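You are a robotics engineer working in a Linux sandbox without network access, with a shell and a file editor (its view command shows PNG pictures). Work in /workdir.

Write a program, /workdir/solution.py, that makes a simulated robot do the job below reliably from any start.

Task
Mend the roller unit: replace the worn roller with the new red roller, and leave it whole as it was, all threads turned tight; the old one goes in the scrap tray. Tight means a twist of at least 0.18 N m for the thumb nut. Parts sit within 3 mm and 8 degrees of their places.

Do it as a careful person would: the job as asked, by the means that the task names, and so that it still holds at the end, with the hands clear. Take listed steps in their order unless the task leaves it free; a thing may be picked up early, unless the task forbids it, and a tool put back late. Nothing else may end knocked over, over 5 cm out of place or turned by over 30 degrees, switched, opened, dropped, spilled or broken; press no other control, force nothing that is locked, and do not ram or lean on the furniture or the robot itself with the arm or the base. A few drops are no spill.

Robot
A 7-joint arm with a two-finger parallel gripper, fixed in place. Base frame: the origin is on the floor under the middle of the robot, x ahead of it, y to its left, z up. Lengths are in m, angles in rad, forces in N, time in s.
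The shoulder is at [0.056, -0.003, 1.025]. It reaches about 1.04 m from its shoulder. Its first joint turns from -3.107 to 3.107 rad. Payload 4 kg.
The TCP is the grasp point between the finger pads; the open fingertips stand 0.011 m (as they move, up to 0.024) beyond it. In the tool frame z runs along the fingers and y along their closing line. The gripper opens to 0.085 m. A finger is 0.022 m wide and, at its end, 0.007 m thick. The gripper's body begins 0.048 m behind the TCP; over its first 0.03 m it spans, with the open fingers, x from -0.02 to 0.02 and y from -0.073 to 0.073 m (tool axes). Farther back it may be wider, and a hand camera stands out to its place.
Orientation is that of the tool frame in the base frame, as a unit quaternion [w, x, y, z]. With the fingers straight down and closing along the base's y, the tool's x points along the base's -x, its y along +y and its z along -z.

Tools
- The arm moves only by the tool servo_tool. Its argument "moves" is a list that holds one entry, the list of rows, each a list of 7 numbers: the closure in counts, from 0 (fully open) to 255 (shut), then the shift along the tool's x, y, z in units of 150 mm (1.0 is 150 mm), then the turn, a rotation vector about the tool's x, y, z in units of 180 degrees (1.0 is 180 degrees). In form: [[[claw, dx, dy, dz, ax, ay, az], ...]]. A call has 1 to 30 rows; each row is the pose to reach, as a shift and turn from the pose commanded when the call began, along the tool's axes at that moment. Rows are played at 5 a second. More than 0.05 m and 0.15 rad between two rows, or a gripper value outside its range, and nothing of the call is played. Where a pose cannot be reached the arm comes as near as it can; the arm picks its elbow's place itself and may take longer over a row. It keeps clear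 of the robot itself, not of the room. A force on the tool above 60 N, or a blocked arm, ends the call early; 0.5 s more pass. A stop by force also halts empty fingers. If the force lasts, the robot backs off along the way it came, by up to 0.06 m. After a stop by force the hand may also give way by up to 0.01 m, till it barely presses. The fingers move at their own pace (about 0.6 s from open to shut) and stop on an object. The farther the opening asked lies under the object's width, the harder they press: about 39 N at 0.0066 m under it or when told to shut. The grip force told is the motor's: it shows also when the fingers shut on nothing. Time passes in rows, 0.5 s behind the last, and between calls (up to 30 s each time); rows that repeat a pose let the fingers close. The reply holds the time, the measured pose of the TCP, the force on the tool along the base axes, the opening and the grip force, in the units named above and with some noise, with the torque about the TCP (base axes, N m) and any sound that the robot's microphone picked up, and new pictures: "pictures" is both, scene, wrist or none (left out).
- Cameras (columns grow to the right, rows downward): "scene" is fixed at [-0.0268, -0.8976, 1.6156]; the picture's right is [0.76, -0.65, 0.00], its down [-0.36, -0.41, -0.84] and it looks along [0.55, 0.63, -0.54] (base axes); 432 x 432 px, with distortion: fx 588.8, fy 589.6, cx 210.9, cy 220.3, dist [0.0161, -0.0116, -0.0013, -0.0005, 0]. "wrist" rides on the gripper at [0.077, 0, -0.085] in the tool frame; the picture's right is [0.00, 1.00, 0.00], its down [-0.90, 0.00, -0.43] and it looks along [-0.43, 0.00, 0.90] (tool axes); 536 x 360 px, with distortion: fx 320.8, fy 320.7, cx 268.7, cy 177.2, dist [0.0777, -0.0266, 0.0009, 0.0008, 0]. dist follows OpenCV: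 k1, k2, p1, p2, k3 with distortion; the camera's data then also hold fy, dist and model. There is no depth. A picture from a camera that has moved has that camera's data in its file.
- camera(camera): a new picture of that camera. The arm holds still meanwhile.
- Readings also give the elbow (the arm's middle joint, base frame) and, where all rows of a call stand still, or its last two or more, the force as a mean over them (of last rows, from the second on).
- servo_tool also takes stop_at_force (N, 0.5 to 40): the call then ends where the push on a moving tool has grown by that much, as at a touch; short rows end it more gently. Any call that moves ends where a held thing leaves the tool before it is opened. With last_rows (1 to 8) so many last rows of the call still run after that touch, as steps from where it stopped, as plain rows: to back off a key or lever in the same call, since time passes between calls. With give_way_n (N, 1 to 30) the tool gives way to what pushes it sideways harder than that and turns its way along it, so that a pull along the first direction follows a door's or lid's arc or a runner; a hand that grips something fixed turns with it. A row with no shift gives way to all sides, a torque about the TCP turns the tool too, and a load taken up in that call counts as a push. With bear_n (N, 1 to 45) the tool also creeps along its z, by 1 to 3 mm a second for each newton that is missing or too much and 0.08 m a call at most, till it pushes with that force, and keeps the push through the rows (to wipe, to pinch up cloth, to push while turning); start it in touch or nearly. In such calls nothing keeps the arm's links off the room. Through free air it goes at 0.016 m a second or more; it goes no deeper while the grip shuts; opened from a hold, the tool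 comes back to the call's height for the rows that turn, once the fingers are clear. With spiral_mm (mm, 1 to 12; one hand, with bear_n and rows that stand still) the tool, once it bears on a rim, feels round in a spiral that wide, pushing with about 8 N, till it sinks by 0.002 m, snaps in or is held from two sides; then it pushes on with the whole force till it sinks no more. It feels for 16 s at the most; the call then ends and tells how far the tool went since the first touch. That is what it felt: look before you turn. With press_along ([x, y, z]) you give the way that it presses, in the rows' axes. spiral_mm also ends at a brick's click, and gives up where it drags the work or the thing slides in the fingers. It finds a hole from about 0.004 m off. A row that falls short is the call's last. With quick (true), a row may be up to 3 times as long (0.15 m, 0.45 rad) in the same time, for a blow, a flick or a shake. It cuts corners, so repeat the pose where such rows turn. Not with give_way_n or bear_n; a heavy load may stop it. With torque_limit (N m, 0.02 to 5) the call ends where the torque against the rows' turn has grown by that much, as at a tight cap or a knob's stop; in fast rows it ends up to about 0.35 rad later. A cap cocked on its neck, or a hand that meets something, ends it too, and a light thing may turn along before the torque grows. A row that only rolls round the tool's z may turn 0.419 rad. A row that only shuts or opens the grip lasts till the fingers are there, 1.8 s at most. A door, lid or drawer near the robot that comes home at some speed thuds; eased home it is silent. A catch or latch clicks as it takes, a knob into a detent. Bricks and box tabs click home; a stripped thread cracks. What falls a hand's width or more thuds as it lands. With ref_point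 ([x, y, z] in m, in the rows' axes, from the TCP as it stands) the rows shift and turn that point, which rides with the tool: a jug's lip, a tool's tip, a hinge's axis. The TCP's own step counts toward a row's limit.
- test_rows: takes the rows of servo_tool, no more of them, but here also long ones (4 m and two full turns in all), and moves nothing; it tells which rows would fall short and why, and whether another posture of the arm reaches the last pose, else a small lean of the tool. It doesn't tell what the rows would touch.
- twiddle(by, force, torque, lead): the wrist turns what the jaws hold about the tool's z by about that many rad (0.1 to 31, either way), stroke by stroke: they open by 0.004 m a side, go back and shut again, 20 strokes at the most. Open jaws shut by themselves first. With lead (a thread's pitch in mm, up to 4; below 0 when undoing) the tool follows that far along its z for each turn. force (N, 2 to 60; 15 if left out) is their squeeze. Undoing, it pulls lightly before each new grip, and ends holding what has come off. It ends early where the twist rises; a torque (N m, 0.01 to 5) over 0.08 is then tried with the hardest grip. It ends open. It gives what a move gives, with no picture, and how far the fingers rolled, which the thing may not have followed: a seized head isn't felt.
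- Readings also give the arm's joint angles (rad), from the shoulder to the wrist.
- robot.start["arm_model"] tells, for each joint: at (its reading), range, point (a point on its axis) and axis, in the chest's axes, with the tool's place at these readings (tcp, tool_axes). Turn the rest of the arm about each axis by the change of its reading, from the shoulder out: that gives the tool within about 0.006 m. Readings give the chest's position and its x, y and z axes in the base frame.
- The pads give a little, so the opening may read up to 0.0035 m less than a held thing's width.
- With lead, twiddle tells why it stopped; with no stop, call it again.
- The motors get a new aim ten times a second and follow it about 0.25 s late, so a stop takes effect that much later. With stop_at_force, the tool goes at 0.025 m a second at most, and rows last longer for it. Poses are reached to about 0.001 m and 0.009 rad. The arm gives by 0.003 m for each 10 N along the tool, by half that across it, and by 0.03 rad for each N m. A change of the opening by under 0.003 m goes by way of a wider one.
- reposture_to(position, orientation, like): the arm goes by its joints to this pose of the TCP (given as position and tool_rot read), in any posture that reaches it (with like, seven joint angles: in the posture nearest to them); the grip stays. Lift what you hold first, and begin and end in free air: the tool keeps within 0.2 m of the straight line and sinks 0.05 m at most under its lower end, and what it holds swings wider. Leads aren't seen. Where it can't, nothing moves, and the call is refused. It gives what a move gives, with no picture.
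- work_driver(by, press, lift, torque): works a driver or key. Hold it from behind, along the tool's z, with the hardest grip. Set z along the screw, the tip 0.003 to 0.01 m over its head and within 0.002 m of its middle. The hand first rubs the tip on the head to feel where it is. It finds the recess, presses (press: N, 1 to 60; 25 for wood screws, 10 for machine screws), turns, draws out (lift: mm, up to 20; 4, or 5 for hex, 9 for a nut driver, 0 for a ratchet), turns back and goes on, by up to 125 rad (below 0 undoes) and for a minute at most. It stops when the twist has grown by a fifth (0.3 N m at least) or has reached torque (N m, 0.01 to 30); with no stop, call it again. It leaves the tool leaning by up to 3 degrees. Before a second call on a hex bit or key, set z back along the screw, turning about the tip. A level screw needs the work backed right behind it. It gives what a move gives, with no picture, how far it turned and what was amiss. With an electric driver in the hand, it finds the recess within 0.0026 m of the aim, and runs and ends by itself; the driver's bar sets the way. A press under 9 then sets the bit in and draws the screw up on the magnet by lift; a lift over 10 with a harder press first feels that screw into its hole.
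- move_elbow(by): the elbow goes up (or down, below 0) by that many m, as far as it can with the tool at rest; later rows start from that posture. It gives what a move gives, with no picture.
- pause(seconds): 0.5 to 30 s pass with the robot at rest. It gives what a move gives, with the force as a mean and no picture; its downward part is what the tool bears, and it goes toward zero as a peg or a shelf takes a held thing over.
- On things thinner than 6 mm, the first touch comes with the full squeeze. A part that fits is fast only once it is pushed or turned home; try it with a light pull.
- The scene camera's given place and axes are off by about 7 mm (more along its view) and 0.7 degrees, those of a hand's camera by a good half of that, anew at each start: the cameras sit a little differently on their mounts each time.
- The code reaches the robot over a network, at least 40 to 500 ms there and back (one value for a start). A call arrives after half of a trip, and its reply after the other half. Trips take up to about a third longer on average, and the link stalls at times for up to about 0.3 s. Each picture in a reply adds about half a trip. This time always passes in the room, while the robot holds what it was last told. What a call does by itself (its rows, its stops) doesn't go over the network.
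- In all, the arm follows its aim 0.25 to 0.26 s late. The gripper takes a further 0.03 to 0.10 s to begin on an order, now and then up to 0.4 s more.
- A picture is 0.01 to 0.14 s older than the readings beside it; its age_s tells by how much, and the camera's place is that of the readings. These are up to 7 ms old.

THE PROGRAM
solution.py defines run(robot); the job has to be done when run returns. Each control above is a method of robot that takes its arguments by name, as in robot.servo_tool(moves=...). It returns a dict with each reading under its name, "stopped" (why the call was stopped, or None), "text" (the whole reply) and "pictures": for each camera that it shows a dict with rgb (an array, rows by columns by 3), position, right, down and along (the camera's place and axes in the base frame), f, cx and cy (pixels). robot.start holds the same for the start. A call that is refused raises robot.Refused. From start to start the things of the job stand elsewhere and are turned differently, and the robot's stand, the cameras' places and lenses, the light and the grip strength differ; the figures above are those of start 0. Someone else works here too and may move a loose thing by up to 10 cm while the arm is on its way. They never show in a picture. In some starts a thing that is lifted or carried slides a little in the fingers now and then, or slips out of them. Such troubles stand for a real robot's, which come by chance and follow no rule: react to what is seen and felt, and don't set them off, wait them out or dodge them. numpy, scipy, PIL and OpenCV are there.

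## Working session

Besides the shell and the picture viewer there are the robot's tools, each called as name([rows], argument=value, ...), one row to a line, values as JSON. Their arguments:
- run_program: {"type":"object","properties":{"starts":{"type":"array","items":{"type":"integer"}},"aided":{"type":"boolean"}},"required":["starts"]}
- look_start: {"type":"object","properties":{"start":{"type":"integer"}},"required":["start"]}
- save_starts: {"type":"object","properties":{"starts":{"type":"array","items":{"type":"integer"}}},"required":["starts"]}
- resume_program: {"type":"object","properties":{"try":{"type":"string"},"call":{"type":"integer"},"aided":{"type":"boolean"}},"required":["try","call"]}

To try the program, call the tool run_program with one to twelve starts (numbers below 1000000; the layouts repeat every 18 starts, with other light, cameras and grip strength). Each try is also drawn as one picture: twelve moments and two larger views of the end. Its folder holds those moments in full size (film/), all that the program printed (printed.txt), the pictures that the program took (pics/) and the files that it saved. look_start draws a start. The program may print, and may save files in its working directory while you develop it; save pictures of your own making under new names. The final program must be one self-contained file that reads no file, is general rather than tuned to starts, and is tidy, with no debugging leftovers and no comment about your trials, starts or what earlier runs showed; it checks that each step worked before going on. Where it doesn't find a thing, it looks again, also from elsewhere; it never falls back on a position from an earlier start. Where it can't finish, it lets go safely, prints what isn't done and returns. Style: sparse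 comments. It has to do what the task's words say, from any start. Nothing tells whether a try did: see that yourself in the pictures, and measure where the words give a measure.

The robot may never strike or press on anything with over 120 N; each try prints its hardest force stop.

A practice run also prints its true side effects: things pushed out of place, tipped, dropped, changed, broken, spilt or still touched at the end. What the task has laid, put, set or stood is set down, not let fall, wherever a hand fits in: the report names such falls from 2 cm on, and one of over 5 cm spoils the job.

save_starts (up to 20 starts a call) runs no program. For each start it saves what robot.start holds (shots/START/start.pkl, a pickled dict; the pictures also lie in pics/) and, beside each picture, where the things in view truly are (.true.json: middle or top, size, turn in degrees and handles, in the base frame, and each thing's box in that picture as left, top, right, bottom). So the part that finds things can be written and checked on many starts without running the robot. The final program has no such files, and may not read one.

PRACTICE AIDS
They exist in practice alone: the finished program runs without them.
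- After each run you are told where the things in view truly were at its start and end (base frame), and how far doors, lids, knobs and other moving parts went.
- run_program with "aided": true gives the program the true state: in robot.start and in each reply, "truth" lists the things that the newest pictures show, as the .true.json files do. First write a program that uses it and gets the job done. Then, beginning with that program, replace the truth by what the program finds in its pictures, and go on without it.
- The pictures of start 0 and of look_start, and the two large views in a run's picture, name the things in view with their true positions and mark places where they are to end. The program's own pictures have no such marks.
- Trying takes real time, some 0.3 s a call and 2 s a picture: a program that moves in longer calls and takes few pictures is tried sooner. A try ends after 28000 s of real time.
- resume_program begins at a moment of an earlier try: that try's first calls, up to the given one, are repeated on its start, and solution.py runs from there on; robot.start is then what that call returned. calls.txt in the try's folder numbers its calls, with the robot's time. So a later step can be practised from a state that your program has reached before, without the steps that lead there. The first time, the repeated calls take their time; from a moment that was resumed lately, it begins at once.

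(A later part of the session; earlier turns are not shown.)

```bash
cd /workdir; sed -n 1,420p dev/src/5_job.py
```

```text
# ---------------------------------------------------------------- the job

BENCH_HEIGHT = 0.74     # a first guess; the bench is then felt
ATTEMPTS = 12
FOUND = 0.45            # evidence for a loose part
SURE = 0.8              # evidence for a long part that has tumbled
SEATED = 0.3            # evidence for a part on its studs, which hide some of it
TIGHT = 0.3             # N m; the task asks for 0.18 at least
PITCHES = (np.radians(-35), np.radians(55))     # as far as the hand leans near the bench
SWUNG = np.radians(120)


class Job:
    def __init__(self, robot):
        self.arm = Arm(robot)
        self.bench = Bench(BENCH_HEIGHT)
        self.nuts = [replace(NUT, name=f"{side} thumb nut", station=x, berth=(1.6 * x, 0.185))
                     for side, x in zip(("left", "right"), STUDS)]
        self.sleeves = [replace(SLEEVE, name=f"{side} spacer sleeve", station=x, berth=(1.55 * x, 0.125))
                        for side, x in zip(("left", "right"), STUDS)]
        self.guard = replace(GUARD, berth=(0.0, 0.21))
        self.plate = replace(PLATE, berth=(0.0, 0.13))
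        self.collar = replace(COLLAR, berth=(-0.14, 0.075))
        self.worn = replace(ROLLER, name="worn roller", colour="brown", berth=(0.0, 0.13))
        self.new = replace(ROLLER, berth=(0.0, 0.13))
        self.tray = replace(TRAY)
        self.bench.parts = [*self.nuts, *self.sleeves, self.guard, self.plate, self.collar,
                            self.worn, self.new, self.tray]
        self.carried, self.grip = None, None
        self.failed_grasps, self.failed_spots = [], []

    def steps(self):
        def strip(part):
            return f"take off the {part.name}", lambda: self.transfer(part, self.is_aside, self.park)

        def refit(part):
            return f"fit the {part.name}", lambda: self.transfer(part, self.is_seated, self.insert)

        def tighten(nut):
            return f"tighten the {nut.name}", lambda: self.tighten(nut)

        def discard():
            self.transfer(self.worn, self.is_in_tray, self.scrap)

        def check_tray():
            self.find_tray()
            discard()

        return [("find the unit, the tray and the red roller", self.survey),
                *map(strip, [*self.nuts, self.guard, *self.sleeves, self.plate]),
                ("tell which roller is worn", self.find_worn), strip(self.collar),
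                ("put the worn roller in the scrap tray", discard),
                *map(refit, [self.new, self.collar, self.plate, *self.sleeves[::-1], self.guard, *self.nuts[::-1]]),
                *map(tighten, self.nuts),
                ("check the finished unit", self.inspect), ("check the scrap tray", check_tray)]

    # ------------------------------------------------------------ getting about

    @property
    def held(self):
        return self.carried if self.arm.holding else None

    def hand_and_load(self):
        points = hand_points(max(self.arm.gap, self.arm.opening))
        return np.vstack([points, self.held.points(self.grip)]) if self.held else points

    def travel(self, goal):
        """Go to the goal, or as low over it as is safe, clearing everything on the way."""
        arm, bench = self.arm, self.bench
        start, end = arm.now, arm.state(goal)
        count = int(max(1, norm(end[:2] - start[:2]) / 0.02, norm(end[3:] - start[3:]) / 0.11)) + 2
        states, body = np.linspace(start, end, count), self.hand_and_load()
        points = np.array([arm.leaned(arm.pose_of(state)).out(body) for state in states])
        room = np.minimum(bench.headroom(points, 0.018, bench.obstacles(self.held)) - 0.008,
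                          points[..., 2].min(1) - bench.level - 0.058)
        heights = states[:, 2] + np.maximum(-room, 0)
        lowest = heights[-1]
        heights = np.max([heights, np.r_[heights[1:], 0], np.r_[0, heights[:-1]]], axis=0)
        states[:, 2] = np.minimum(np.maximum.accumulate(heights), np.maximum.accumulate(heights[::-1])[::-1])
        if arm.follow([*states, np.r_[end[:2], lowest, end[3:]]], 0.022 if self.held else 0.03):
            arm.rise(0.02)
            raise Mishap("the hand met something on its way")

    def spread(self, opening):
        """Set the empty fingers, first rising clear of whatever they would meet as they open."""
        arm, bench = self.arm, self.bench
        room = bench.headroom(arm.pose.out(hand_points(opening)), 0.005, bench.obstacles())
        if opening > arm.gap + 0.004 and room < 0:
            if arm.opening < arm.gap - 0.002:
                arm.fingers(arm.gap + 0.006)
            arm.rise(min(0.005 - room, 0.15))
        arm.fingers(opening)

    def view_from(self, position, yaw):
        self.travel(Pose(position, tool_axes(yaw)))
        return self.arm.look()

    def view_of_unit(self, x, y, z, turned=0.0):
        self.spread(WIDEST)
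        return self.view_from(self.bench.unit.out([x, y, z]), self.bench.unit.heading + turned)

    def lower(self, goal, slack):
        """Sink towards the goal, slowly for the last of the slack. True if something is touched."""
        if self.arm.pose.p[2] > goal.p[2] + slack + 0.004 and self.arm.feel(goal.shifted(UP * slack), 4, 0.004):
            return True
        return self.arm.feel(goal, 3, 0.0015)

    # ------------------------------------------------------------ the survey

    def survey(self):
        arm, bench = self.arm, self.bench
        arm.fingers(WIDEST)
        arm.unfold((0.52, 0.0, bench.level + 0.38))
        views = []
        for x, yaw in ((0.55, PI / 2), (0.66, 1.5 * PI)):
            for y in np.linspace(0.3, -0.42, 5) * np.sin(yaw):
                arm.follow([arm.state(Pose(vec(x, y, bench.level + 0.38), tool_axes(yaw)))], 0.035)
                views.append(arm.look())
            if self.find_unit(views) and self.find_loose(self.tray, views):
                break
        else:
            raise Trouble("the roller unit or the scrap tray is not to be seen")
        self.find_loose(self.new, views)
        bench.chart(views)
        self.feel_bench()
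        views += self.calibrate(views)
        for part in (self.tray, self.new):
            self.find_loose(part, views)
        bench.chart(views)
        if not self.new.pose:
            self.new.pose, self.new.lost = bench.unit, True
            self.locate(self.new)

    def on_bare_bench(self, view, part, pose):
        """Tells a thing on the bench from its picture on the leaflet."""
        return view.share("bench", pose.out(part.contour(0.02))) > 0.4

    def find_unit(self, views):
        bench, found = self.bench, []
        footprint = replace(GUARD, size=(0.129, 0.04, 0))
        for view in views:
            below = vec(*view.cam.p[:2], bench.level + GUARD.seat)
            for _, pose in sightings(view, self.guard, below + lattice(0.4, 0.004), 0.004)[:3]:
                rough = Pose(pose.p - UP * GUARD.seat, spin(pose.heading % PI))
                score, unit = view.align(unit_outline, rough, lattice(0.012, 0.001), np.linspace(-0.03, 0.03, 5))
                if score > 0.4 and self.on_bare_bench(view, footprint, unit):
                    found.append((score * view.sees(unit.out(footprint.contour(0))).mean(), unit))
        if found:
            self.place_unit(max(found, key=lambda item: item[0])[1])
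        return bool(found)

    def place_unit(self, unit):
        bench = self.bench
        bench.unit = unit
        bench.fixed = [Box(unit, *corners) for corners in FRAME + [block(0.012, 0.012, 0.085, x) for x in SHAFTS]]
        for part in (*self.nuts, *self.sleeves, self.guard, self.plate):
            part.pose = bench.seat(part)

    def find_loose(self, part, views):
        step, found = 0.008, []
        for view in views:
            places = self.bench.places(part, view.cam.p, 0.45, step)
            places = places[places[:, 2] < self.bench.level + 0.001]
            for score, pose in sightings(view, part, places, step, self.bench.obstacles(part))[:3]:
                if score > FOUND and self.on_bare_bench(view, part, pose):
                    found.append((score * view.sees(pose.out(part.contour(0))).mean(), pose))
        if found:
            part.pose = max(found, key=lambda item: item[0])[1]
        return bool(found)

    def feel_bench(self):
        arm, bench = self.arm, self.bench
        axes = tool_axes(bench.unit.heading)
        probe = Pose(UP * fingertip(0), axes)
        goal = probe.shifted(self.free_spot(self.sleeves[0], [(ORIGIN, [Grasp(probe, 0.0, 0.03)])])[0])
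        arm.fingers(SHUT)
        self.travel(goal)
        if not self.lower(goal.shifted(-UP * 0.015), 0.025):
            raise Trouble("the bench is not where it seemed to be")
        arm.stay(8, bear_n=3)
        bench.level = arm.pose.p[2] - fingertip(0)
        arm.rise(0.06)

    def calibrate(self, earlier):
        """Views from all round give the unit's place and the error of the camera's mount."""
        bench = self.bench
        unit = Pose(vec(*bench.unit.p[:2], bench.level), bench.unit.R)
        views = [self.view_of_unit(*place) for place in ((-0.05, 0, 0.2), (0.088, 0, 0.165), (0, 0.02, 0.19, PI / 2),
                                                         (-0.088, 0, 0.165, PI), (0.05, 0, 0.2, PI))]
        mount = np.zeros(6)
        for _ in range(2):
            seen = [view.align(unit_outline, unit, lattice(0.016, 0.0006), np.linspace(-0.03, 0.03, 7))[1]
                    for view in views]
            slopes = np.vstack([np.c_[np.eye(2), -view.cam.R[:2]] for view in views] + [0.1 * np.eye(5)[2:]])
            shifts = np.concatenate([(pose.p - unit.p)[:2] for pose in seen] + [np.zeros(3)])
            solved = np.linalg.lstsq(slopes, shifts, rcond=None)[0]
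            mount[:3] += solved[2:]
            unit = Pose(unit.p + vec(*solved[:2], 0), spin(np.median([pose.heading for pose in seen])))
            unit = fit(views, unit_outline, unit, (0.01, 0.01, 0.0003, 1e-6, 1e-6, 0.03),
                       reaches=(6, 4, 2.5, 1.5, 1.5), mount=mount)
            if min(view.support(unit_outline, unit) for view in views) > 0.7:
                break
        else:
            raise Trouble("the views of the unit do not agree")
        self.arm.eye *= Pose(mount[:3], turn(mount[3:]))
        for view in earlier:
            view.correct(mount)
        bench.level = unit.p[2]
        self.place_unit(unit)
        return views

    def find_worn(self):
        bench = self.bench
        for place in ((0.02, 0, 0.17), (-0.02, 0, 0.17, PI), (0, 0.02, 0.17, PI / 2)):
            view = self.view_of_unit(*place)
            rim = circle(0.0135, self.worn.seat + self.worn.size[2])[:, :3]
            brown = [view.share("brown", bench.unit.out(rim + vec(x, 0, 0))) for x in SHAFTS]
            if max(brown) > 0.5 and max(brown) - sorted(brown)[1] > 0.25:
                break
        else:
            raise Trouble("no roller looks worn")
        station = SHAFTS[int(np.argmax(brown))]
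        del bench.fixed[len(FRAME) + SHAFTS.index(station)]
        self.worn.station = self.new.station = self.collar.station = station
        self.worn.pose, self.collar.pose = bench.seat(self.worn), bench.seat(self.collar)

    # ------------------------------------------------------------ finding a part

    def over_seat(self, part, within=0.003):
        seat = self.bench.seat(part)
        return part.upright and norm((part.pose.p - seat.p)[:2]) < within and part.pose.p[2] > seat.p[2] - 0.004

    def is_seated(self, part):
        return self.over_seat(part) and part.pose.p[2] < self.bench.seat(part).p[2] + 0.0015

    def is_aside(self, part):
        away = Box(self.bench.unit, *BASE).plan_distance(part.points(part.pose)).min()
        return part.upright and away > 0.02 and part.pose.p[2] < self.bench.level + 0.002

    def is_in_tray(self, part):
        return (np.abs(self.tray.pose.into(part.pose.out(UP * part.middle))) < vec(0.06, 0.045, 0.035)).all()

    def locate(self, part):
        """Bring the part's pose up to date."""
        if part.round or (part.upright and not part.lost):
            if self.over_seat(part, 0.03) and self.see_on_studs(part):
                return
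            if not part.lost and not self.over_seat(part) and self.see_loose(part, part.pose):
                return
        part.lost = True
        search = self.search_small if part.round else self.search_long
        if not search(part, self.bench.search_spots(part.pose.p)):
            raise Trouble(f"the {part.name} is not to be found")

    def lookouts(self, spot, height, turns):
        arm, back = self.arm, spin(self.arm.middle_yaw(spot))[:, 0]
        for turned in turns:
            axes = tool_axes(self.bench.unit.heading + turned)
            goals = [arm.leaned(Pose(spot + UP * height + back * k, axes)) for k in (0.0, 0.05, 0.1)]
            for goal in list(filter(arm.reaches, goals))[:1]:
                with suppress(Mishap):
                    self.spread(WIDEST)
                    self.travel(goal)
                yield arm.look()

    def search_small(self, part, spots):
        """On the bench it lies flat, but on the unit it may be caught at any angle."""
        bench, obstacles = self.bench, self.bench.obstacles(part)
        for k, spot in enumerate(spots):
            by_unit, views = Box(bench.unit, *BASE).plan_distance(spot) < 0.06, []
            for view in self.lookouts(spot, 0.2, (0, PI / 2, PI) if by_unit or k == 0 else (PI * (k % 2),)):
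                views.append(view)
                for score, pose in sightings(view, part, bench.places(part, spot, 0.3, 0.008), 0.008, obstacles)[:2]:
                    if score > 0.75 * FOUND and self.see_loose(part, pose):
                        return True
            if len(views) > 1:
                score, pose = tumbled(views, part, spot, obstacles)
                if score > 0.75 * FOUND and self.see_loose(part, pose):
                    return True
            if k == 0 and by_unit and self.see_on_studs(part):
                return True
        return False

    def search_long(self, part, spots):
        """The farther the search has gone, the less it takes to be convinced."""
        bench, turns, found = self.bench, [0, PI / 2, PI], []
        for k, spot in enumerate(spots):
            for _ in range(2):
                views = list(self.lookouts(spot, 0.22, turns))
                turns.reverse()
                if len(views) < 2:
                    break
                found.append(tumbled(views, part, spot, bench.obstacles(part)))
                score, pose = found[-1]
                if not 0.75 * FOUND < score < SURE or norm((pose.p - spot)[:2]) < 0.04:
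                    break
                spot = vec(*pose.p[:2], bench.level)
            score, pose = max(found, key=lambda item: item[0], default=(0.0, None))
            if score >= max(SURE - 0.025 * k, 0.55):
                if abs(pose.R[2, 2]) > 0.999:
                    underside = pose.p[2] - part.settled(pose, 0.0).p[2]
                    pose = part.settled(pose, bench.level if underside < bench.level + 0.003 else underside)
                part.pose = pose
                if not self.over_seat(part) or self.see_on_studs(part):
                    part.lost = False
                    return True
                found.clear()
        return False

    def see_on_studs(self, part):
        """Look whether the part sits on its studs, at its seat or anywhere above it."""
        seat = self.bench.seat(part)
        rises = np.outer(np.arange(0, self.stud_top(part) - part.seat + 0.002, 0.0005), UP)
        self.spread(part.width + 0.014)
        for turned in (0, PI):
            self.travel(Grasp.of(part, seat, seat.heading + turned).pose.shifted(UP * 0.035))
            view = self.arm.look()
            rough = [view.align(part.outline, seat.shifted(shift), rises) for shift in lattice(0.0008, 0.0007)]
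            pose = max(rough, key=lambda item: item[0] - 3 * (item[1].p[2] - seat.p[2]))[1]
            pose = fit([view], part.outline, Pose(vec(*seat.p[:2], pose.p[2]), seat.R),
                       (0.0002, 0.0002, 0.002, 1e-5, 1e-5, 0.003))
            if evidence(view, part, pose) > SEATED:
                # Play on the studs looks like a small change of height.
                part.pose, part.lost = pose if part.is_nut or pose.p[2] > seat.p[2] + 0.0035 else seat, False
                return True
        return False

    def stud_top(self, part):
        return SHAFT_TOP if part.round and part.station in SHAFTS else STUD_TOP

    def see_loose(self, part, guess):
        """Look closely at the place where a loose part is thought to be."""
        bench, obstacles = self.bench, self.bench.obstacles(part)
        for last in (False, False, True):
            grasp = self.choose_grasp(part, guess)
            if grasp is None:
                return False
            self.spread(max(grasp.opening, 0.04))
            self.travel(grasp.pose.shifted(UP * 0.03))
            view = self.arm.look()
            pose = view.align(part.outline, guess, lattice(0.005, 0.0006), blockers=obstacles)[1]
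            pose = fit([view], part.outline, pose, SLIDING, blockers=obstacles)
            found = [(evidence(view, part, pose, obstacles), pose)]
            if found[0][0] < 0.72 or part.lost:
                step = 0.008 if part.round else 0.004
                found += sightings(view, part, bench.places(part, guess.p, 0.025, step), step, obstacles)
            score, pose = max(found, key=lambda item: item[0])
            if score < (FOUND if part.round else 0.55):
                return False
            if (norm(pose.p - guess.p) < 0.008 and pose.R[:, 2] @ guess.R[:, 2] > 0.95) or (last and score > 0.55):
                part.pose, part.lost = pose, False
                return True
            guess = pose
        return False

    # ------------------------------------------------------------ picking up

    def ways_to_grip(self, part, pose):
        """Each as drawback, yaw, pitch, width and hold."""
        heading = self.bench.unit.heading
        if part.round and part.on_side(pose):
            across, along = part.width, part.size[2]
            return [(0.2 * (k % 2 == 0) + 2 * abs(askew), pose.heading + k * PI / 2 + askew, 0.0,
                     (across if k % 2 else along) + (along if k % 2 else across) * abs(np.sin(askew)), None)
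                    for k, askew in product(range(4), (0, -0.3, 0.3))]
        if part.round:
            # A nut is best gripped as the wrist will hold it at the stud.
            usual = heading + PI * part.is_nut
            return [(0.05 * abs(a) + 3 * abs(spin(usual + a)[:, 1] @ pose.R[:, 2]), usual + a, 0.0, part.width, None)
                    for a in np.arange(-12, 12) * PI / 12]
        half_width, thickness = part.blocks[0][1][1:]
        if pose.R[2, 2] > 0.99:
            holds = [(0.0, part.width, None)]
        elif part.on_side(pose):
            # The upper edge of the flange, beside the handle or the lips.
            width = thickness + 0.016 * abs(pose.R[2, 2])
            edge = vec(0, half_width - 0.005, thickness / 2)
            holds = [(5 * abs(x), width, edge + (x, 0, 0)) for x in (-0.066, 0.066, -0.08, 0.08)]
        else:
            holds = [(5 * abs(x), 2 * half_width, vec(x, 0, thickness / 2)) for x in (0, -0.035, 0.035, -0.07, 0.07)]
        slope = np.arcsin(pose.R[2, 0])
        return [(drawback + 0.05 * abs(wrap(pose.heading + a - heading)), pose.heading + a, -slope * np.cos(a), *hold)
                for (drawback, *hold), a in product(holds, (0, PI))]

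    def choose_grasp(self, part, pose):
        """The plainest grasp that keeps clear of the neighbours, else the one that comes nearest to it."""
        obstacles = self.bench.obstacles(part)
        # Drawback, margin round the hand, spare opening, and how much higher than usual.
        squeezes = ((0, 0.008, 0.014, 0), (0.3, 0.003, 0.011, 0), (0.8, 0.001, 0.006, 0), (1.6, 0.001, 0.006, 0.003))
        options = product(self.ways_to_grip(part, pose), squeezes, np.arange(-5, 8) * 0.12)
        best = None
        for (_, yaw, pitch, width, at), (_, margin, spare, higher), lean in sorted(
                options, key=lambda option: option[0][0] + option[1][0] + 2 * abs(option[2])):
            grasp = Grasp.of(part, pose, yaw, np.clip(pitch + lean, -1, 1), width, spare, higher, at)
            if self.arm.works_at(grasp.pose) and not any(map(grasp.is_like, self.failed_grasps)):
                grasp.room = self.bench.headroom(grasp.points(), margin, obstacles)
                if grasp.room > 0:
                    return grasp
                if best is None or grasp.room > best.room:
                    best = grasp
        return best

    def close_on(self, part, grasp):
        arm = self.arm
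        self.spread(grasp.opening)
        if norm((arm.pose.p - grasp.pose.p)[:2]) > 0.004 or norm(rotvec_of(arm.pose.R.T @ grasp.pose.R)) > 0.05:
            self.travel(grasp.pose)
        self.failed_grasps.append(grasp)
        if arm.feel(grasp.pose.shifted(UP * 0.001), 6, 0.004):
            arm.rise(0.03)
            raise Mishap("the fingers met something on the way down")
        arm.settle(grasp.pose)
        arm.fingers(SHUT)
        if arm.gap < (0.002 if part.on_side(part.pose) else 0.5 * grasp.width):
            arm.fingers(grasp.opening)
            arm.rise(0.03)
            raise Mishap("the fingers did not close on it")
        self.failed_grasps.clear()
        self.take_hold(part, grasp)
```

```bash
cd /workdir; sed -n 421,810p dev/src/5_job.py
```

```text
    def take_hold(self, part, grasp):
        """Note how the part sits in the fingers, which square it up as they shut."""
        pose, closing = part.pose, grasp.pose.R[:, 1]
        if not part.on_side(pose):
            pose = Pose(pose.p, pose.R @ spin(np.sign(pose.R[2, 2]) * (yaw_of(grasp.pose.R) - pose.heading)))
        face = max([*pose.R.T, *-pose.R.T], key=lambda axis: axis @ closing)
        pin = np.cross(face, closing)
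        axes = turn(pin / np.sinc(np.arcsin(norm(pin)) / PI)) @ pose.R
        pivot = pose.out(UP * part.middle) if part.round else grasp.pinch
        part.pose = Pose(pivot - axes @ pose.into(pivot), axes)
        self.carried, self.grip = part, grasp.pose.inverse() * part.pose
        self.grip.p += (grasp.pose.p - self.arm.pose.p) @ grasp.pose.R * vec(1, 0, 1)
        self.arm.holding = self.arm.gap

    def pick(self, part):
        bench = self.bench
        if not self.over_seat(part):
            grasp = self.choose_grasp(part, part.pose)
            if grasp is None:
                raise Trouble(f"the {part.name} is out of reach")
            if grasp.room < 0 and not part.round and self.draw_clear(part, grasp):
                raise Mishap("it lay too close to its neighbours to be gripped")
            self.close_on(part, grasp)
            load = part.points(part.pose)
            return self.lift(max(0.02, 0.008 - bench.headroom(load, 0.006, bench.obstacles(part))))
        if part.is_nut:
            self.unscrew(part)
        else:
            self.close_on(part, Grasp.of(part, part.pose, bench.unit.heading))
        self.lift(bench.level + self.stud_top(part) + 0.008 - (self.arm.pose * self.grip).p[2])

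    def draw_clear(self, part, grasp):
        """Press the fingertips on a long part, and slide it to where this grasp has room."""
        arm, bench, obstacles = self.arm, self.bench, self.bench.obstacles(part)
        body, hand = part.points(part.pose), grasp.points()
        if body[:, 2].min() > bench.level + 0.008:
            return False
        shifts = (shift for shift in lattice(0.08, 0.01) if bench.headroom(hand + shift, 0.012, obstacles) > 0
                  and bench.headroom(body + shift + UP * 0.006, 0.003, obstacles) > 0)
        presses = []
        for pitch, side in product((0.0, -0.2, -0.4), (-1, 1)):
            yaw = part.pose.heading + side * PI / 2
            top = vec(*part.pose.p[:2], body[:, 2].max()) - spin(yaw)[:, 0] * 0.3 * part.size[1]
            presses.append(Grasp(Pose(top, tool_axes(yaw)), 0.02, 0.02, 0.0).moved(top, pitch))
        presses = (press.pose for press in presses
                   if arm.works_at(press.pose) and bench.headroom(press.points(), 0.003, obstacles) > 0)
        shift, press = next(shifts, None), next(presses, None)
        if shift is None or press is None:
            return False
        self.spread(0.02)
        self.travel(press)
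        part.lost = True
        if self.lower(press.shifted(-UP * (np.ptp(body[:, 2]) - 0.002)), 0.03):
            arm.stay(3, bear_n=5)
            arm.play([(k * shift @ arm.aim.R, np.zeros(3)) for k in np.linspace(0, 1, 30)], bear_n=5)
        arm.rise(0.04)
        return True

    def lift(self, height):
        start = self.arm.pose
        for force in (8, 12, 16):
            if not self.arm.feel(start.shifted(UP * height), force, 0.004):
                return
        self.arm.feel(start, 5)
        self.arm.fingers(self.arm.gap + 0.012)
        raise Mishap("it does not lift off")

    # ------------------------------------------------------------ setting down

    def free_spot(self, part, ways):
        """The spot nearest the part's berth with room for one of the ways, each a rest and its grasps; and that way."""
        bench, obstacles = self.bench, self.bench.obstacles(part)
        # The parts that are fitted again must leave the hand room as well.
        obstacles.append(Box(bench.unit, *block(0.104, 0.03, 0.126)))
        ways = [(k, part.points(rest) + UP * 0.001, grasps, np.vstack([grasp.points() for grasp in grasps]))
                for k, (rest, grasps) in enumerate(ways)]
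        spots = bench.unit.out([*part.berth, 0]) + lattice(0.45, 0.0125)
        for spot, (k, body, grasps, hand) in product(spots[bench.bare_around(spots) > 0.04], ways):
            if (all(norm(spot - other) > 0.06 for other in self.failed_spots)
                    and all(self.arm.works_at(grasp.pose.shifted(spot), 0.08) for grasp in grasps)
                    and Box(bench.unit, *BASE).plan_distance(body + spot).min() > 0.028
                    and bench.headroom(body + spot, 0.02, obstacles) > 0
                    and bench.headroom(hand + spot, 0.012, obstacles) > -0.001):
                return spot, k
        raise Trouble(f"there is no room for the {part.name}")

    def set_down(self, part, goal, level, slack=0.018):
        """Lower the held part at the goal till it rests, and let go. False if something is in the way."""
        arm = self.arm
        self.travel(goal)
        goal = goal.shifted(UP * (level - goal.out(self.hand_and_load())[:, 2].min()))
        touched = self.lower(goal.shifted(-UP * 0.008), 0.018)
        if not touched or arm.pose.p[2] > goal.p[2] + slack:
            arm.rise(0.03)
            return False
        self.let_go(part, level)
        return True

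    def let_go(self, part, level):
        arm = self.arm
        part.lost = not part.round and not part.upright
        part.pose = part.settled(arm.pose * self.grip, level)
        arm.fingers(arm.gap + 0.012)
        height = part.points(part.pose)[:, 2].max() + 0.01 - arm.pose.out(UP * fingertip(0))[2]
        upward = UP - arm.pose.R[:, 1] * arm.pose.R[2, 1]
        arm.feel(arm.pose.shifted(max(0.025, height) * upward / upward[2]), 20, 0.005)

    def park(self, part):
        """Set the held part down in its berth, lined up with the unit."""
        bench, ways = self.bench, []
        flat = part.settled(part.pose, 0.0)
        tip = spin(-flat.heading) @ flat.R
        if part.on_side(flat) and not part.round:
            # Set down leaning this far, it tips upright.
            tip = turn([0.7, 0, 0])
        for quarter in (0, 2, 1, 3)[:2 if part.upright else 4]:
            rest = part.rested(spin(bench.unit.heading + quarter * PI / 2) @ tip)
            hand = rest * self.grip.inverse()
            sunk = min(0.0, hand.out(hand_points(self.arm.gap))[:, 2].min())
            grasp = Grasp(hand.shifted(-UP * sunk), self.arm.gap, self.arm.gap + 0.014)
            ways += [(rest, [grasp, *after]) for after in self.next_moves(part, part.settled(rest, 0.0))]
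        ways.sort(key=lambda way: abs(wrap(yaw_of(way[1][0].pose.R) - self.arm.now[3])))
        for slack in (0.012, 0.018, 0.04):
            spot, k = self.free_spot(part, ways)
            self.failed_spots.append(spot)
            if self.set_down(part, ways[k][1][0].pose.shifted(spot), bench.level, slack):
                return self.failed_spots.clear()
        raise Trouble(f"the {part.name} cannot be set down")

    # ------------------------------------------------------------ righting a fallen part

    def next_moves(self, part, pose):
        """Ways to pick up a part that stands, or to turn one that does not; each is a series of grasps."""
        yaws, square = pose.heading + vec(0, PI), self.bench.unit.heading + np.arange(4) * PI / 2
        if pose.R[2, 2] > 0.99:
            return [[Grasp.of(part, pose, yaw)] for yaw in (square[::2] if part.round else yaws)]
        if not part.round:
            return [self.somersault(part, pose, yaw) for yaw in yaws if pose.R[2, 2] < -0.99]
        # A quarter turn: it is gripped with the hand leaning one way, and set down with it leaning the other.
        return [[Grasp.of(part, pose, yaw, pitch) for pitch in PITCHES[::sense]]
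                for sense, yaw in product((1, -1), yaws + PI / 2 if part.on_side(pose) else square)
                if not part.is_nut or (turn(spin(yaw)[:, 1] * sense * PI / 2) @ pose.R)[2, 2] > -0.5]

    def somersault(self, part, pose, yaw):
        """Held by one end, a long part swings past the vertical, then pivots in the fingers to lie right side up."""
        ahead, hold, pitch = spin(yaw)[:, 0], 0.085, PITCHES[1]
        end = vec(hold * np.sign(ahead @ pose.R[:, 0]), 0, 0.002)
        first = Grasp.of(part, pose, yaw, pitch, 2 * part.size[1], at=end)
        foot, lever = vec(*pose.p[:2], part.underside(pose)), hold + part.size[0]
        grasps = [first]
        for k in np.linspace(0, 1, 7):
            swing = k * SWUNG
            pinch = foot + ahead * (hold * np.cos(swing) + 0.06 * k) + UP * (0.035 + lever * np.sin(swing))
            grasps.append(first.moved(pinch, pitch - swing))
        toe = pinch - lever * (ahead * np.cos(SWUNG) + UP * np.sin(SWUNG)) - UP * 0.035
        for k in np.linspace(0, 1, 9):
            # The far end trails along the bench.
            swing = SWUNG + k * (PI - np.arcsin((first.depth + 0.003) / lever) - SWUNG)
            pinch = toe + ahead * (lever * np.cos(swing) - 0.02 * k) + UP * lever * np.sin(swing)
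            grasps.append(first.moved(pinch, (pitch - SWUNG) * (1 - k)))
        return grasps

    def stand_up(self, part):
        arm, bench, obstacles = self.arm, self.bench, self.bench.obstacles(part)
        body = part.points(part.pose)
        in_the_open = body[:, 2].min() < bench.level + 0.003 and bench.headroom(body + UP * 0.004, 0.012, obstacles) > 0
        for grasps in self.next_moves(part, part.pose) if in_the_open else ():
            if (not any(map(grasps[0].is_like, self.failed_grasps))
                    and all(arm.works_at(grasp.pose) and bench.headroom(grasp.points(), 0.006, obstacles) > 0
                            for grasp in grasps)):
                break
        else:
            self.pick(part)
            return self.park(part)
        self.close_on(part, grasps[0])
        self.lift(0.02)
        if part.round:
            if not self.set_down(part, grasps[1].pose, bench.level):
                raise Mishap("there is no room to stand it up")
            return
        if arm.follow([arm.state(grasp.pose) for grasp in grasps[1:8]], 0.015):
            raise Mishap("it met something as it swung")
        self.lower(grasps[8].pose, 0.02)
        arm.follow([arm.state(grasp.pose) for grasp in grasps[9:]], 0.005, stop_at_force=15)
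        place = part.pose
        self.let_go(part, bench.level)
        part.pose = place

    # ------------------------------------------------------------ the scrap tray

    def find_tray(self):
        bench, tray = self.bench, self.tray
        for x, y, turned in ((0, 0, 0), (-0.08, 0, 0), (0.08, 0, 0), (0, 0, PI), (0, 0.08, PI / 2)):
            view = self.view_from(tray.pose.p + bench.unit.R @ vec(x, y, 0.19), bench.unit.heading + turned)
            found = sightings(view, tray, tray.pose.p + lattice(0.15, 0.008), 0.008, bench.fixed)
            if found and found[0][0] > FOUND and view.sees(found[0][1].out(tray.contour(0))).mean() > 0.7:
                tray.pose = found[0][1]
                return
        raise Trouble("the scrap tray is not to be found")

    def scrap(self, part):
        self.find_tray()
        tray = self.tray.pose
        # The fingers open along the tray's length.
        yaws = [tray.heading + side * PI / 2 for side in (-1, 1)]
        yaw = min(yaws, key=lambda yaw: abs(wrap(yaw - self.arm.middle_yaw(tray.p))))
        goal = self.arm.leaned(Pose(tray.p + UP * 0.12, tool_axes(yaw))).shifted(-UP * 0.06)
        if not self.set_down(part, goal, self.bench.level + TRAY_FLOOR):
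            raise Mishap("it does not go into the tray")

    # ------------------------------------------------------------ fitting

    def gauge(self, part):
        """Look how the part sits in the fingers. True if it has not slid."""
        arm = self.arm
        view, expected = arm.look(), arm.pose * self.grip
        tilt = 0.03 if part.size[0] > 0.015 else 0.002
        middle = Pose(UP * part.middle, np.eye(3))
        pose = view.align(part.outline, expected, np.outer(np.linspace(-0.008, 0.008, 65), arm.pose.R[:, 0]))[1]
        pose = fit([view], part.outline, pose, (0.002, 0.0003, 0.0001, 0.002, tilt, 0.004), axes=arm.pose.R)
        slid = norm((pose * middle).p - (expected * middle).p)
        if evidence(view, part, pose) < SEATED or slid > 0.0015 or norm(rotvec_of(expected.R.T @ pose.R)) > 0.04:
            return False
        self.grip = arm.pose.inverse() * pose
        return True

    def insert(self, part):
        arm, bench = self.arm, self.bench
        if self.grip.R[2, 2] > -0.998 or arm.gap > part.width + 0.004:
            # A grip that would not do at the unit is changed by way of the bench.
            return self.park(part)
        seat = bench.seat(part)
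        if part.is_nut:
            seat.R = spin(arm.middle_yaw(seat.p) + SWING)
        top = bench.level + self.stud_top(part)
        self.travel(seat * self.grip.inverse())
        if not self.gauge(part):
            raise Mishap("it has slid in the fingers")
        goal = seat * self.grip.inverse()
        arm.settle(goal.shifted(UP * (top + 0.004 - seat.p[2])))
        rest = THREAD_LENGTH if part.is_nut else 0.0
        for force in (5, 8, 11, 14):
            if force > 5 and (arm.pose * self.grip).p[2] > top - 0.003:
                arm.stay(2, bear_n=8, spiral_mm=force / 3)
            arm.feel(goal.shifted(UP * (rest - 0.004)), force, 0.001 if part.is_nut else 0.002)
            if arm.pose.p[2] - goal.p[2] < rest + 0.002:
                break
        else:
            self.lift(top + 0.008 - (arm.pose * self.grip).p[2])
            raise Mishap("it does not go onto its studs")
        if part.is_nut:
            self.screw_on(part)
        else:
            arm.fingers(part.width + 0.014)
        part.pose = bench.seat(part)

    # ------------------------------------------------------------ the nuts

    def nut_comes_away(self):
        """A light pull: a nut on its thread stops the hand at once."""
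        start = self.arm.pose
        self.arm.feel(start.shifted(UP * 0.009), 6, 0.001)
        return self.arm.pose.p[2] - start.p[2] > 0.006

    def nut_grasp(self, nut, side):
        seat = self.bench.seat(nut)
        pose = Pose(vec(*seat.p[:2], nut.pose.p[2]), seat.R)
        return Grasp.of(nut, pose, self.arm.middle_yaw(seat.p) + side * SWING)

    def wind_back(self, nut, side):
        """Let go of the nut, and turn the open hand to one end of the wrist's swing."""
        self.arm.holding = 0.0
        self.arm.roll(self.arm.middle_yaw(nut.pose.p) + side * SWING, nut.width + 0.012)
        self.arm.follow([self.arm.state(self.nut_grasp(nut, side).pose)])

    def unscrew(self, nut):
        arm, rise = self.arm, THREAD_PITCH * SWING / PI
        highest = self.bench.seat(nut).p[2] + THREAD_LENGTH
        self.close_on(nut, self.nut_grasp(nut, -1))
        for _ in range(20):
            arm.roll(arm.middle_yaw(nut.pose.p) + SWING, SHUT, rise)
            if arm.gap < 0.8 * nut.width:
                raise Mishap("the fingers lost the nut")
            nut.pose.p[2] = min(nut.pose.p[2] + rise, highest)
            self.take_hold(nut, self.nut_grasp(nut, 1))
            if self.nut_comes_away():
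                return
            self.wind_back(nut, -1)
        raise Trouble(f"the {nut.name} does not come off")

    def screw_on(self, nut):
        arm, sink = self.arm, THREAD_PITCH * SWING / PI
        seat, middle = self.bench.seat(nut), arm.middle_yaw(arm.pose.p)
        start = arm.pose
        for _ in range(3):
            arm.roll(middle - SWING, SHUT, bear_n=5, torque_limit=0.25)
            if not self.nut_comes_away():
                break
            arm.roll(middle + SWING, SHUT)
            arm.settle(start.shifted(UP * 0.005))
            arm.feel(start.shifted(-UP * 0.003), 5, 0.001)
        else:
            raise Mishap("it does not take to its thread")
        nut.pose = seat.shifted(UP * (THREAD_LENGTH - sink))
        for _ in range(16):
            self.wind_back(nut, 1)
            if not arm.roll(middle - SWING, nut.width - 0.003, -sink, torque_limit=0.12):
                nut.pose.p[2] = max(nut.pose.p[2] - sink, seat.p[2])
            elif nut.pose.p[2] < seat.p[2] + 0.002:
                break
        arm.fingers(nut.width + 0.014)

    def tighten(self, nut):
        """Turn the nut till it resists with the full twist, and again from a fresh grip."""
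        arm, grasp = self.arm, self.nut_grasp(nut, 0).pose
        self.spread(nut.width + 0.014)
        self.travel(grasp)
        if arm.feel(grasp, 6, 0.004):
            raise Trouble(f"the fingers do not go over the {nut.name}")
        firm = 0
        for _ in range(6):
            self.wind_back(nut, 0)
            arm.settle(grasp)
            stopped = arm.twiddle(by=6, force=15, torque=TIGHT, lead=1000 * THREAD_PITCH)
            firm = firm + 1 if "rose to the torque" in str(stopped) else 0
            if firm == 2:
                return
        raise Trouble(f"the {nut.name} does not get tight")

    # ------------------------------------------------------------ putting it together

    def transfer(self, part, arrived, deliver):
        """Look, then do what the part needs next, till it is seen where it belongs."""
        fallen = False
        for _ in range(ATTEMPTS):
            try:
                if self.held:
                    self.park(part)
                self.locate(part)
                # A part that has fallen into place is still taken up and set down properly.
                if arrived(part) and not fallen:
                    return
                fallen = False
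                if part.upright or deliver == self.scrap:
                    self.pick(part)
                    deliver(part)
                else:
                    self.stand_up(part)
            except Mishap as mishap:
                print(f"{part.name}: {mishap}")
                if isinstance(mishap, Slip):
                    part.pose, part.lost = Pose((self.arm.pose * self.grip).p, np.eye(3)), True
                    self.failed_spots.clear()
                    fallen = True
        raise Trouble(f"the {part.name} did not get there in {ATTEMPTS} attempts")

    def inspect(self):
        for place in ((0, 0.02, 0.19, PI / 2), (0, 0, 0.2), (0, 0, 0.2, PI)):
            if self.view_of_unit(*place).support(unit_outline, self.bench.unit) > 0.6:
                return
        raise Trouble("the unit does not look as it did")

    def withdraw(self):
        """Set down whatever is held, and take the hand clear."""
        arm, setbacks = self.arm, suppress(Trouble, self.arm.robot.Refused)
        with setbacks:
            if self.held:
                self.park(self.held)
        with setbacks:
            if self.held:
                arm.feel(Pose(vec(*arm.pose.p[:2], self.bench.level), arm.pose.R), 3, 0.003)
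        with setbacks:
            arm.fingers(max(arm.opening, min(arm.gap + 0.012, WIDEST)))
            arm.rise(max(0.0, self.bench.level + 0.25 - arm.pose.p[2]))


def run(robot):
    job = Job(robot)
    steps = job.steps()
    try:
        while steps:
            steps[0][1]()
            print("done:", steps.pop(0)[0])
    except (Trouble, robot.Refused) as trouble:
        print("Stopped:", trouble)
        print("Not done:", "; ".join(name for name, _ in steps))
    job.withdraw()
```

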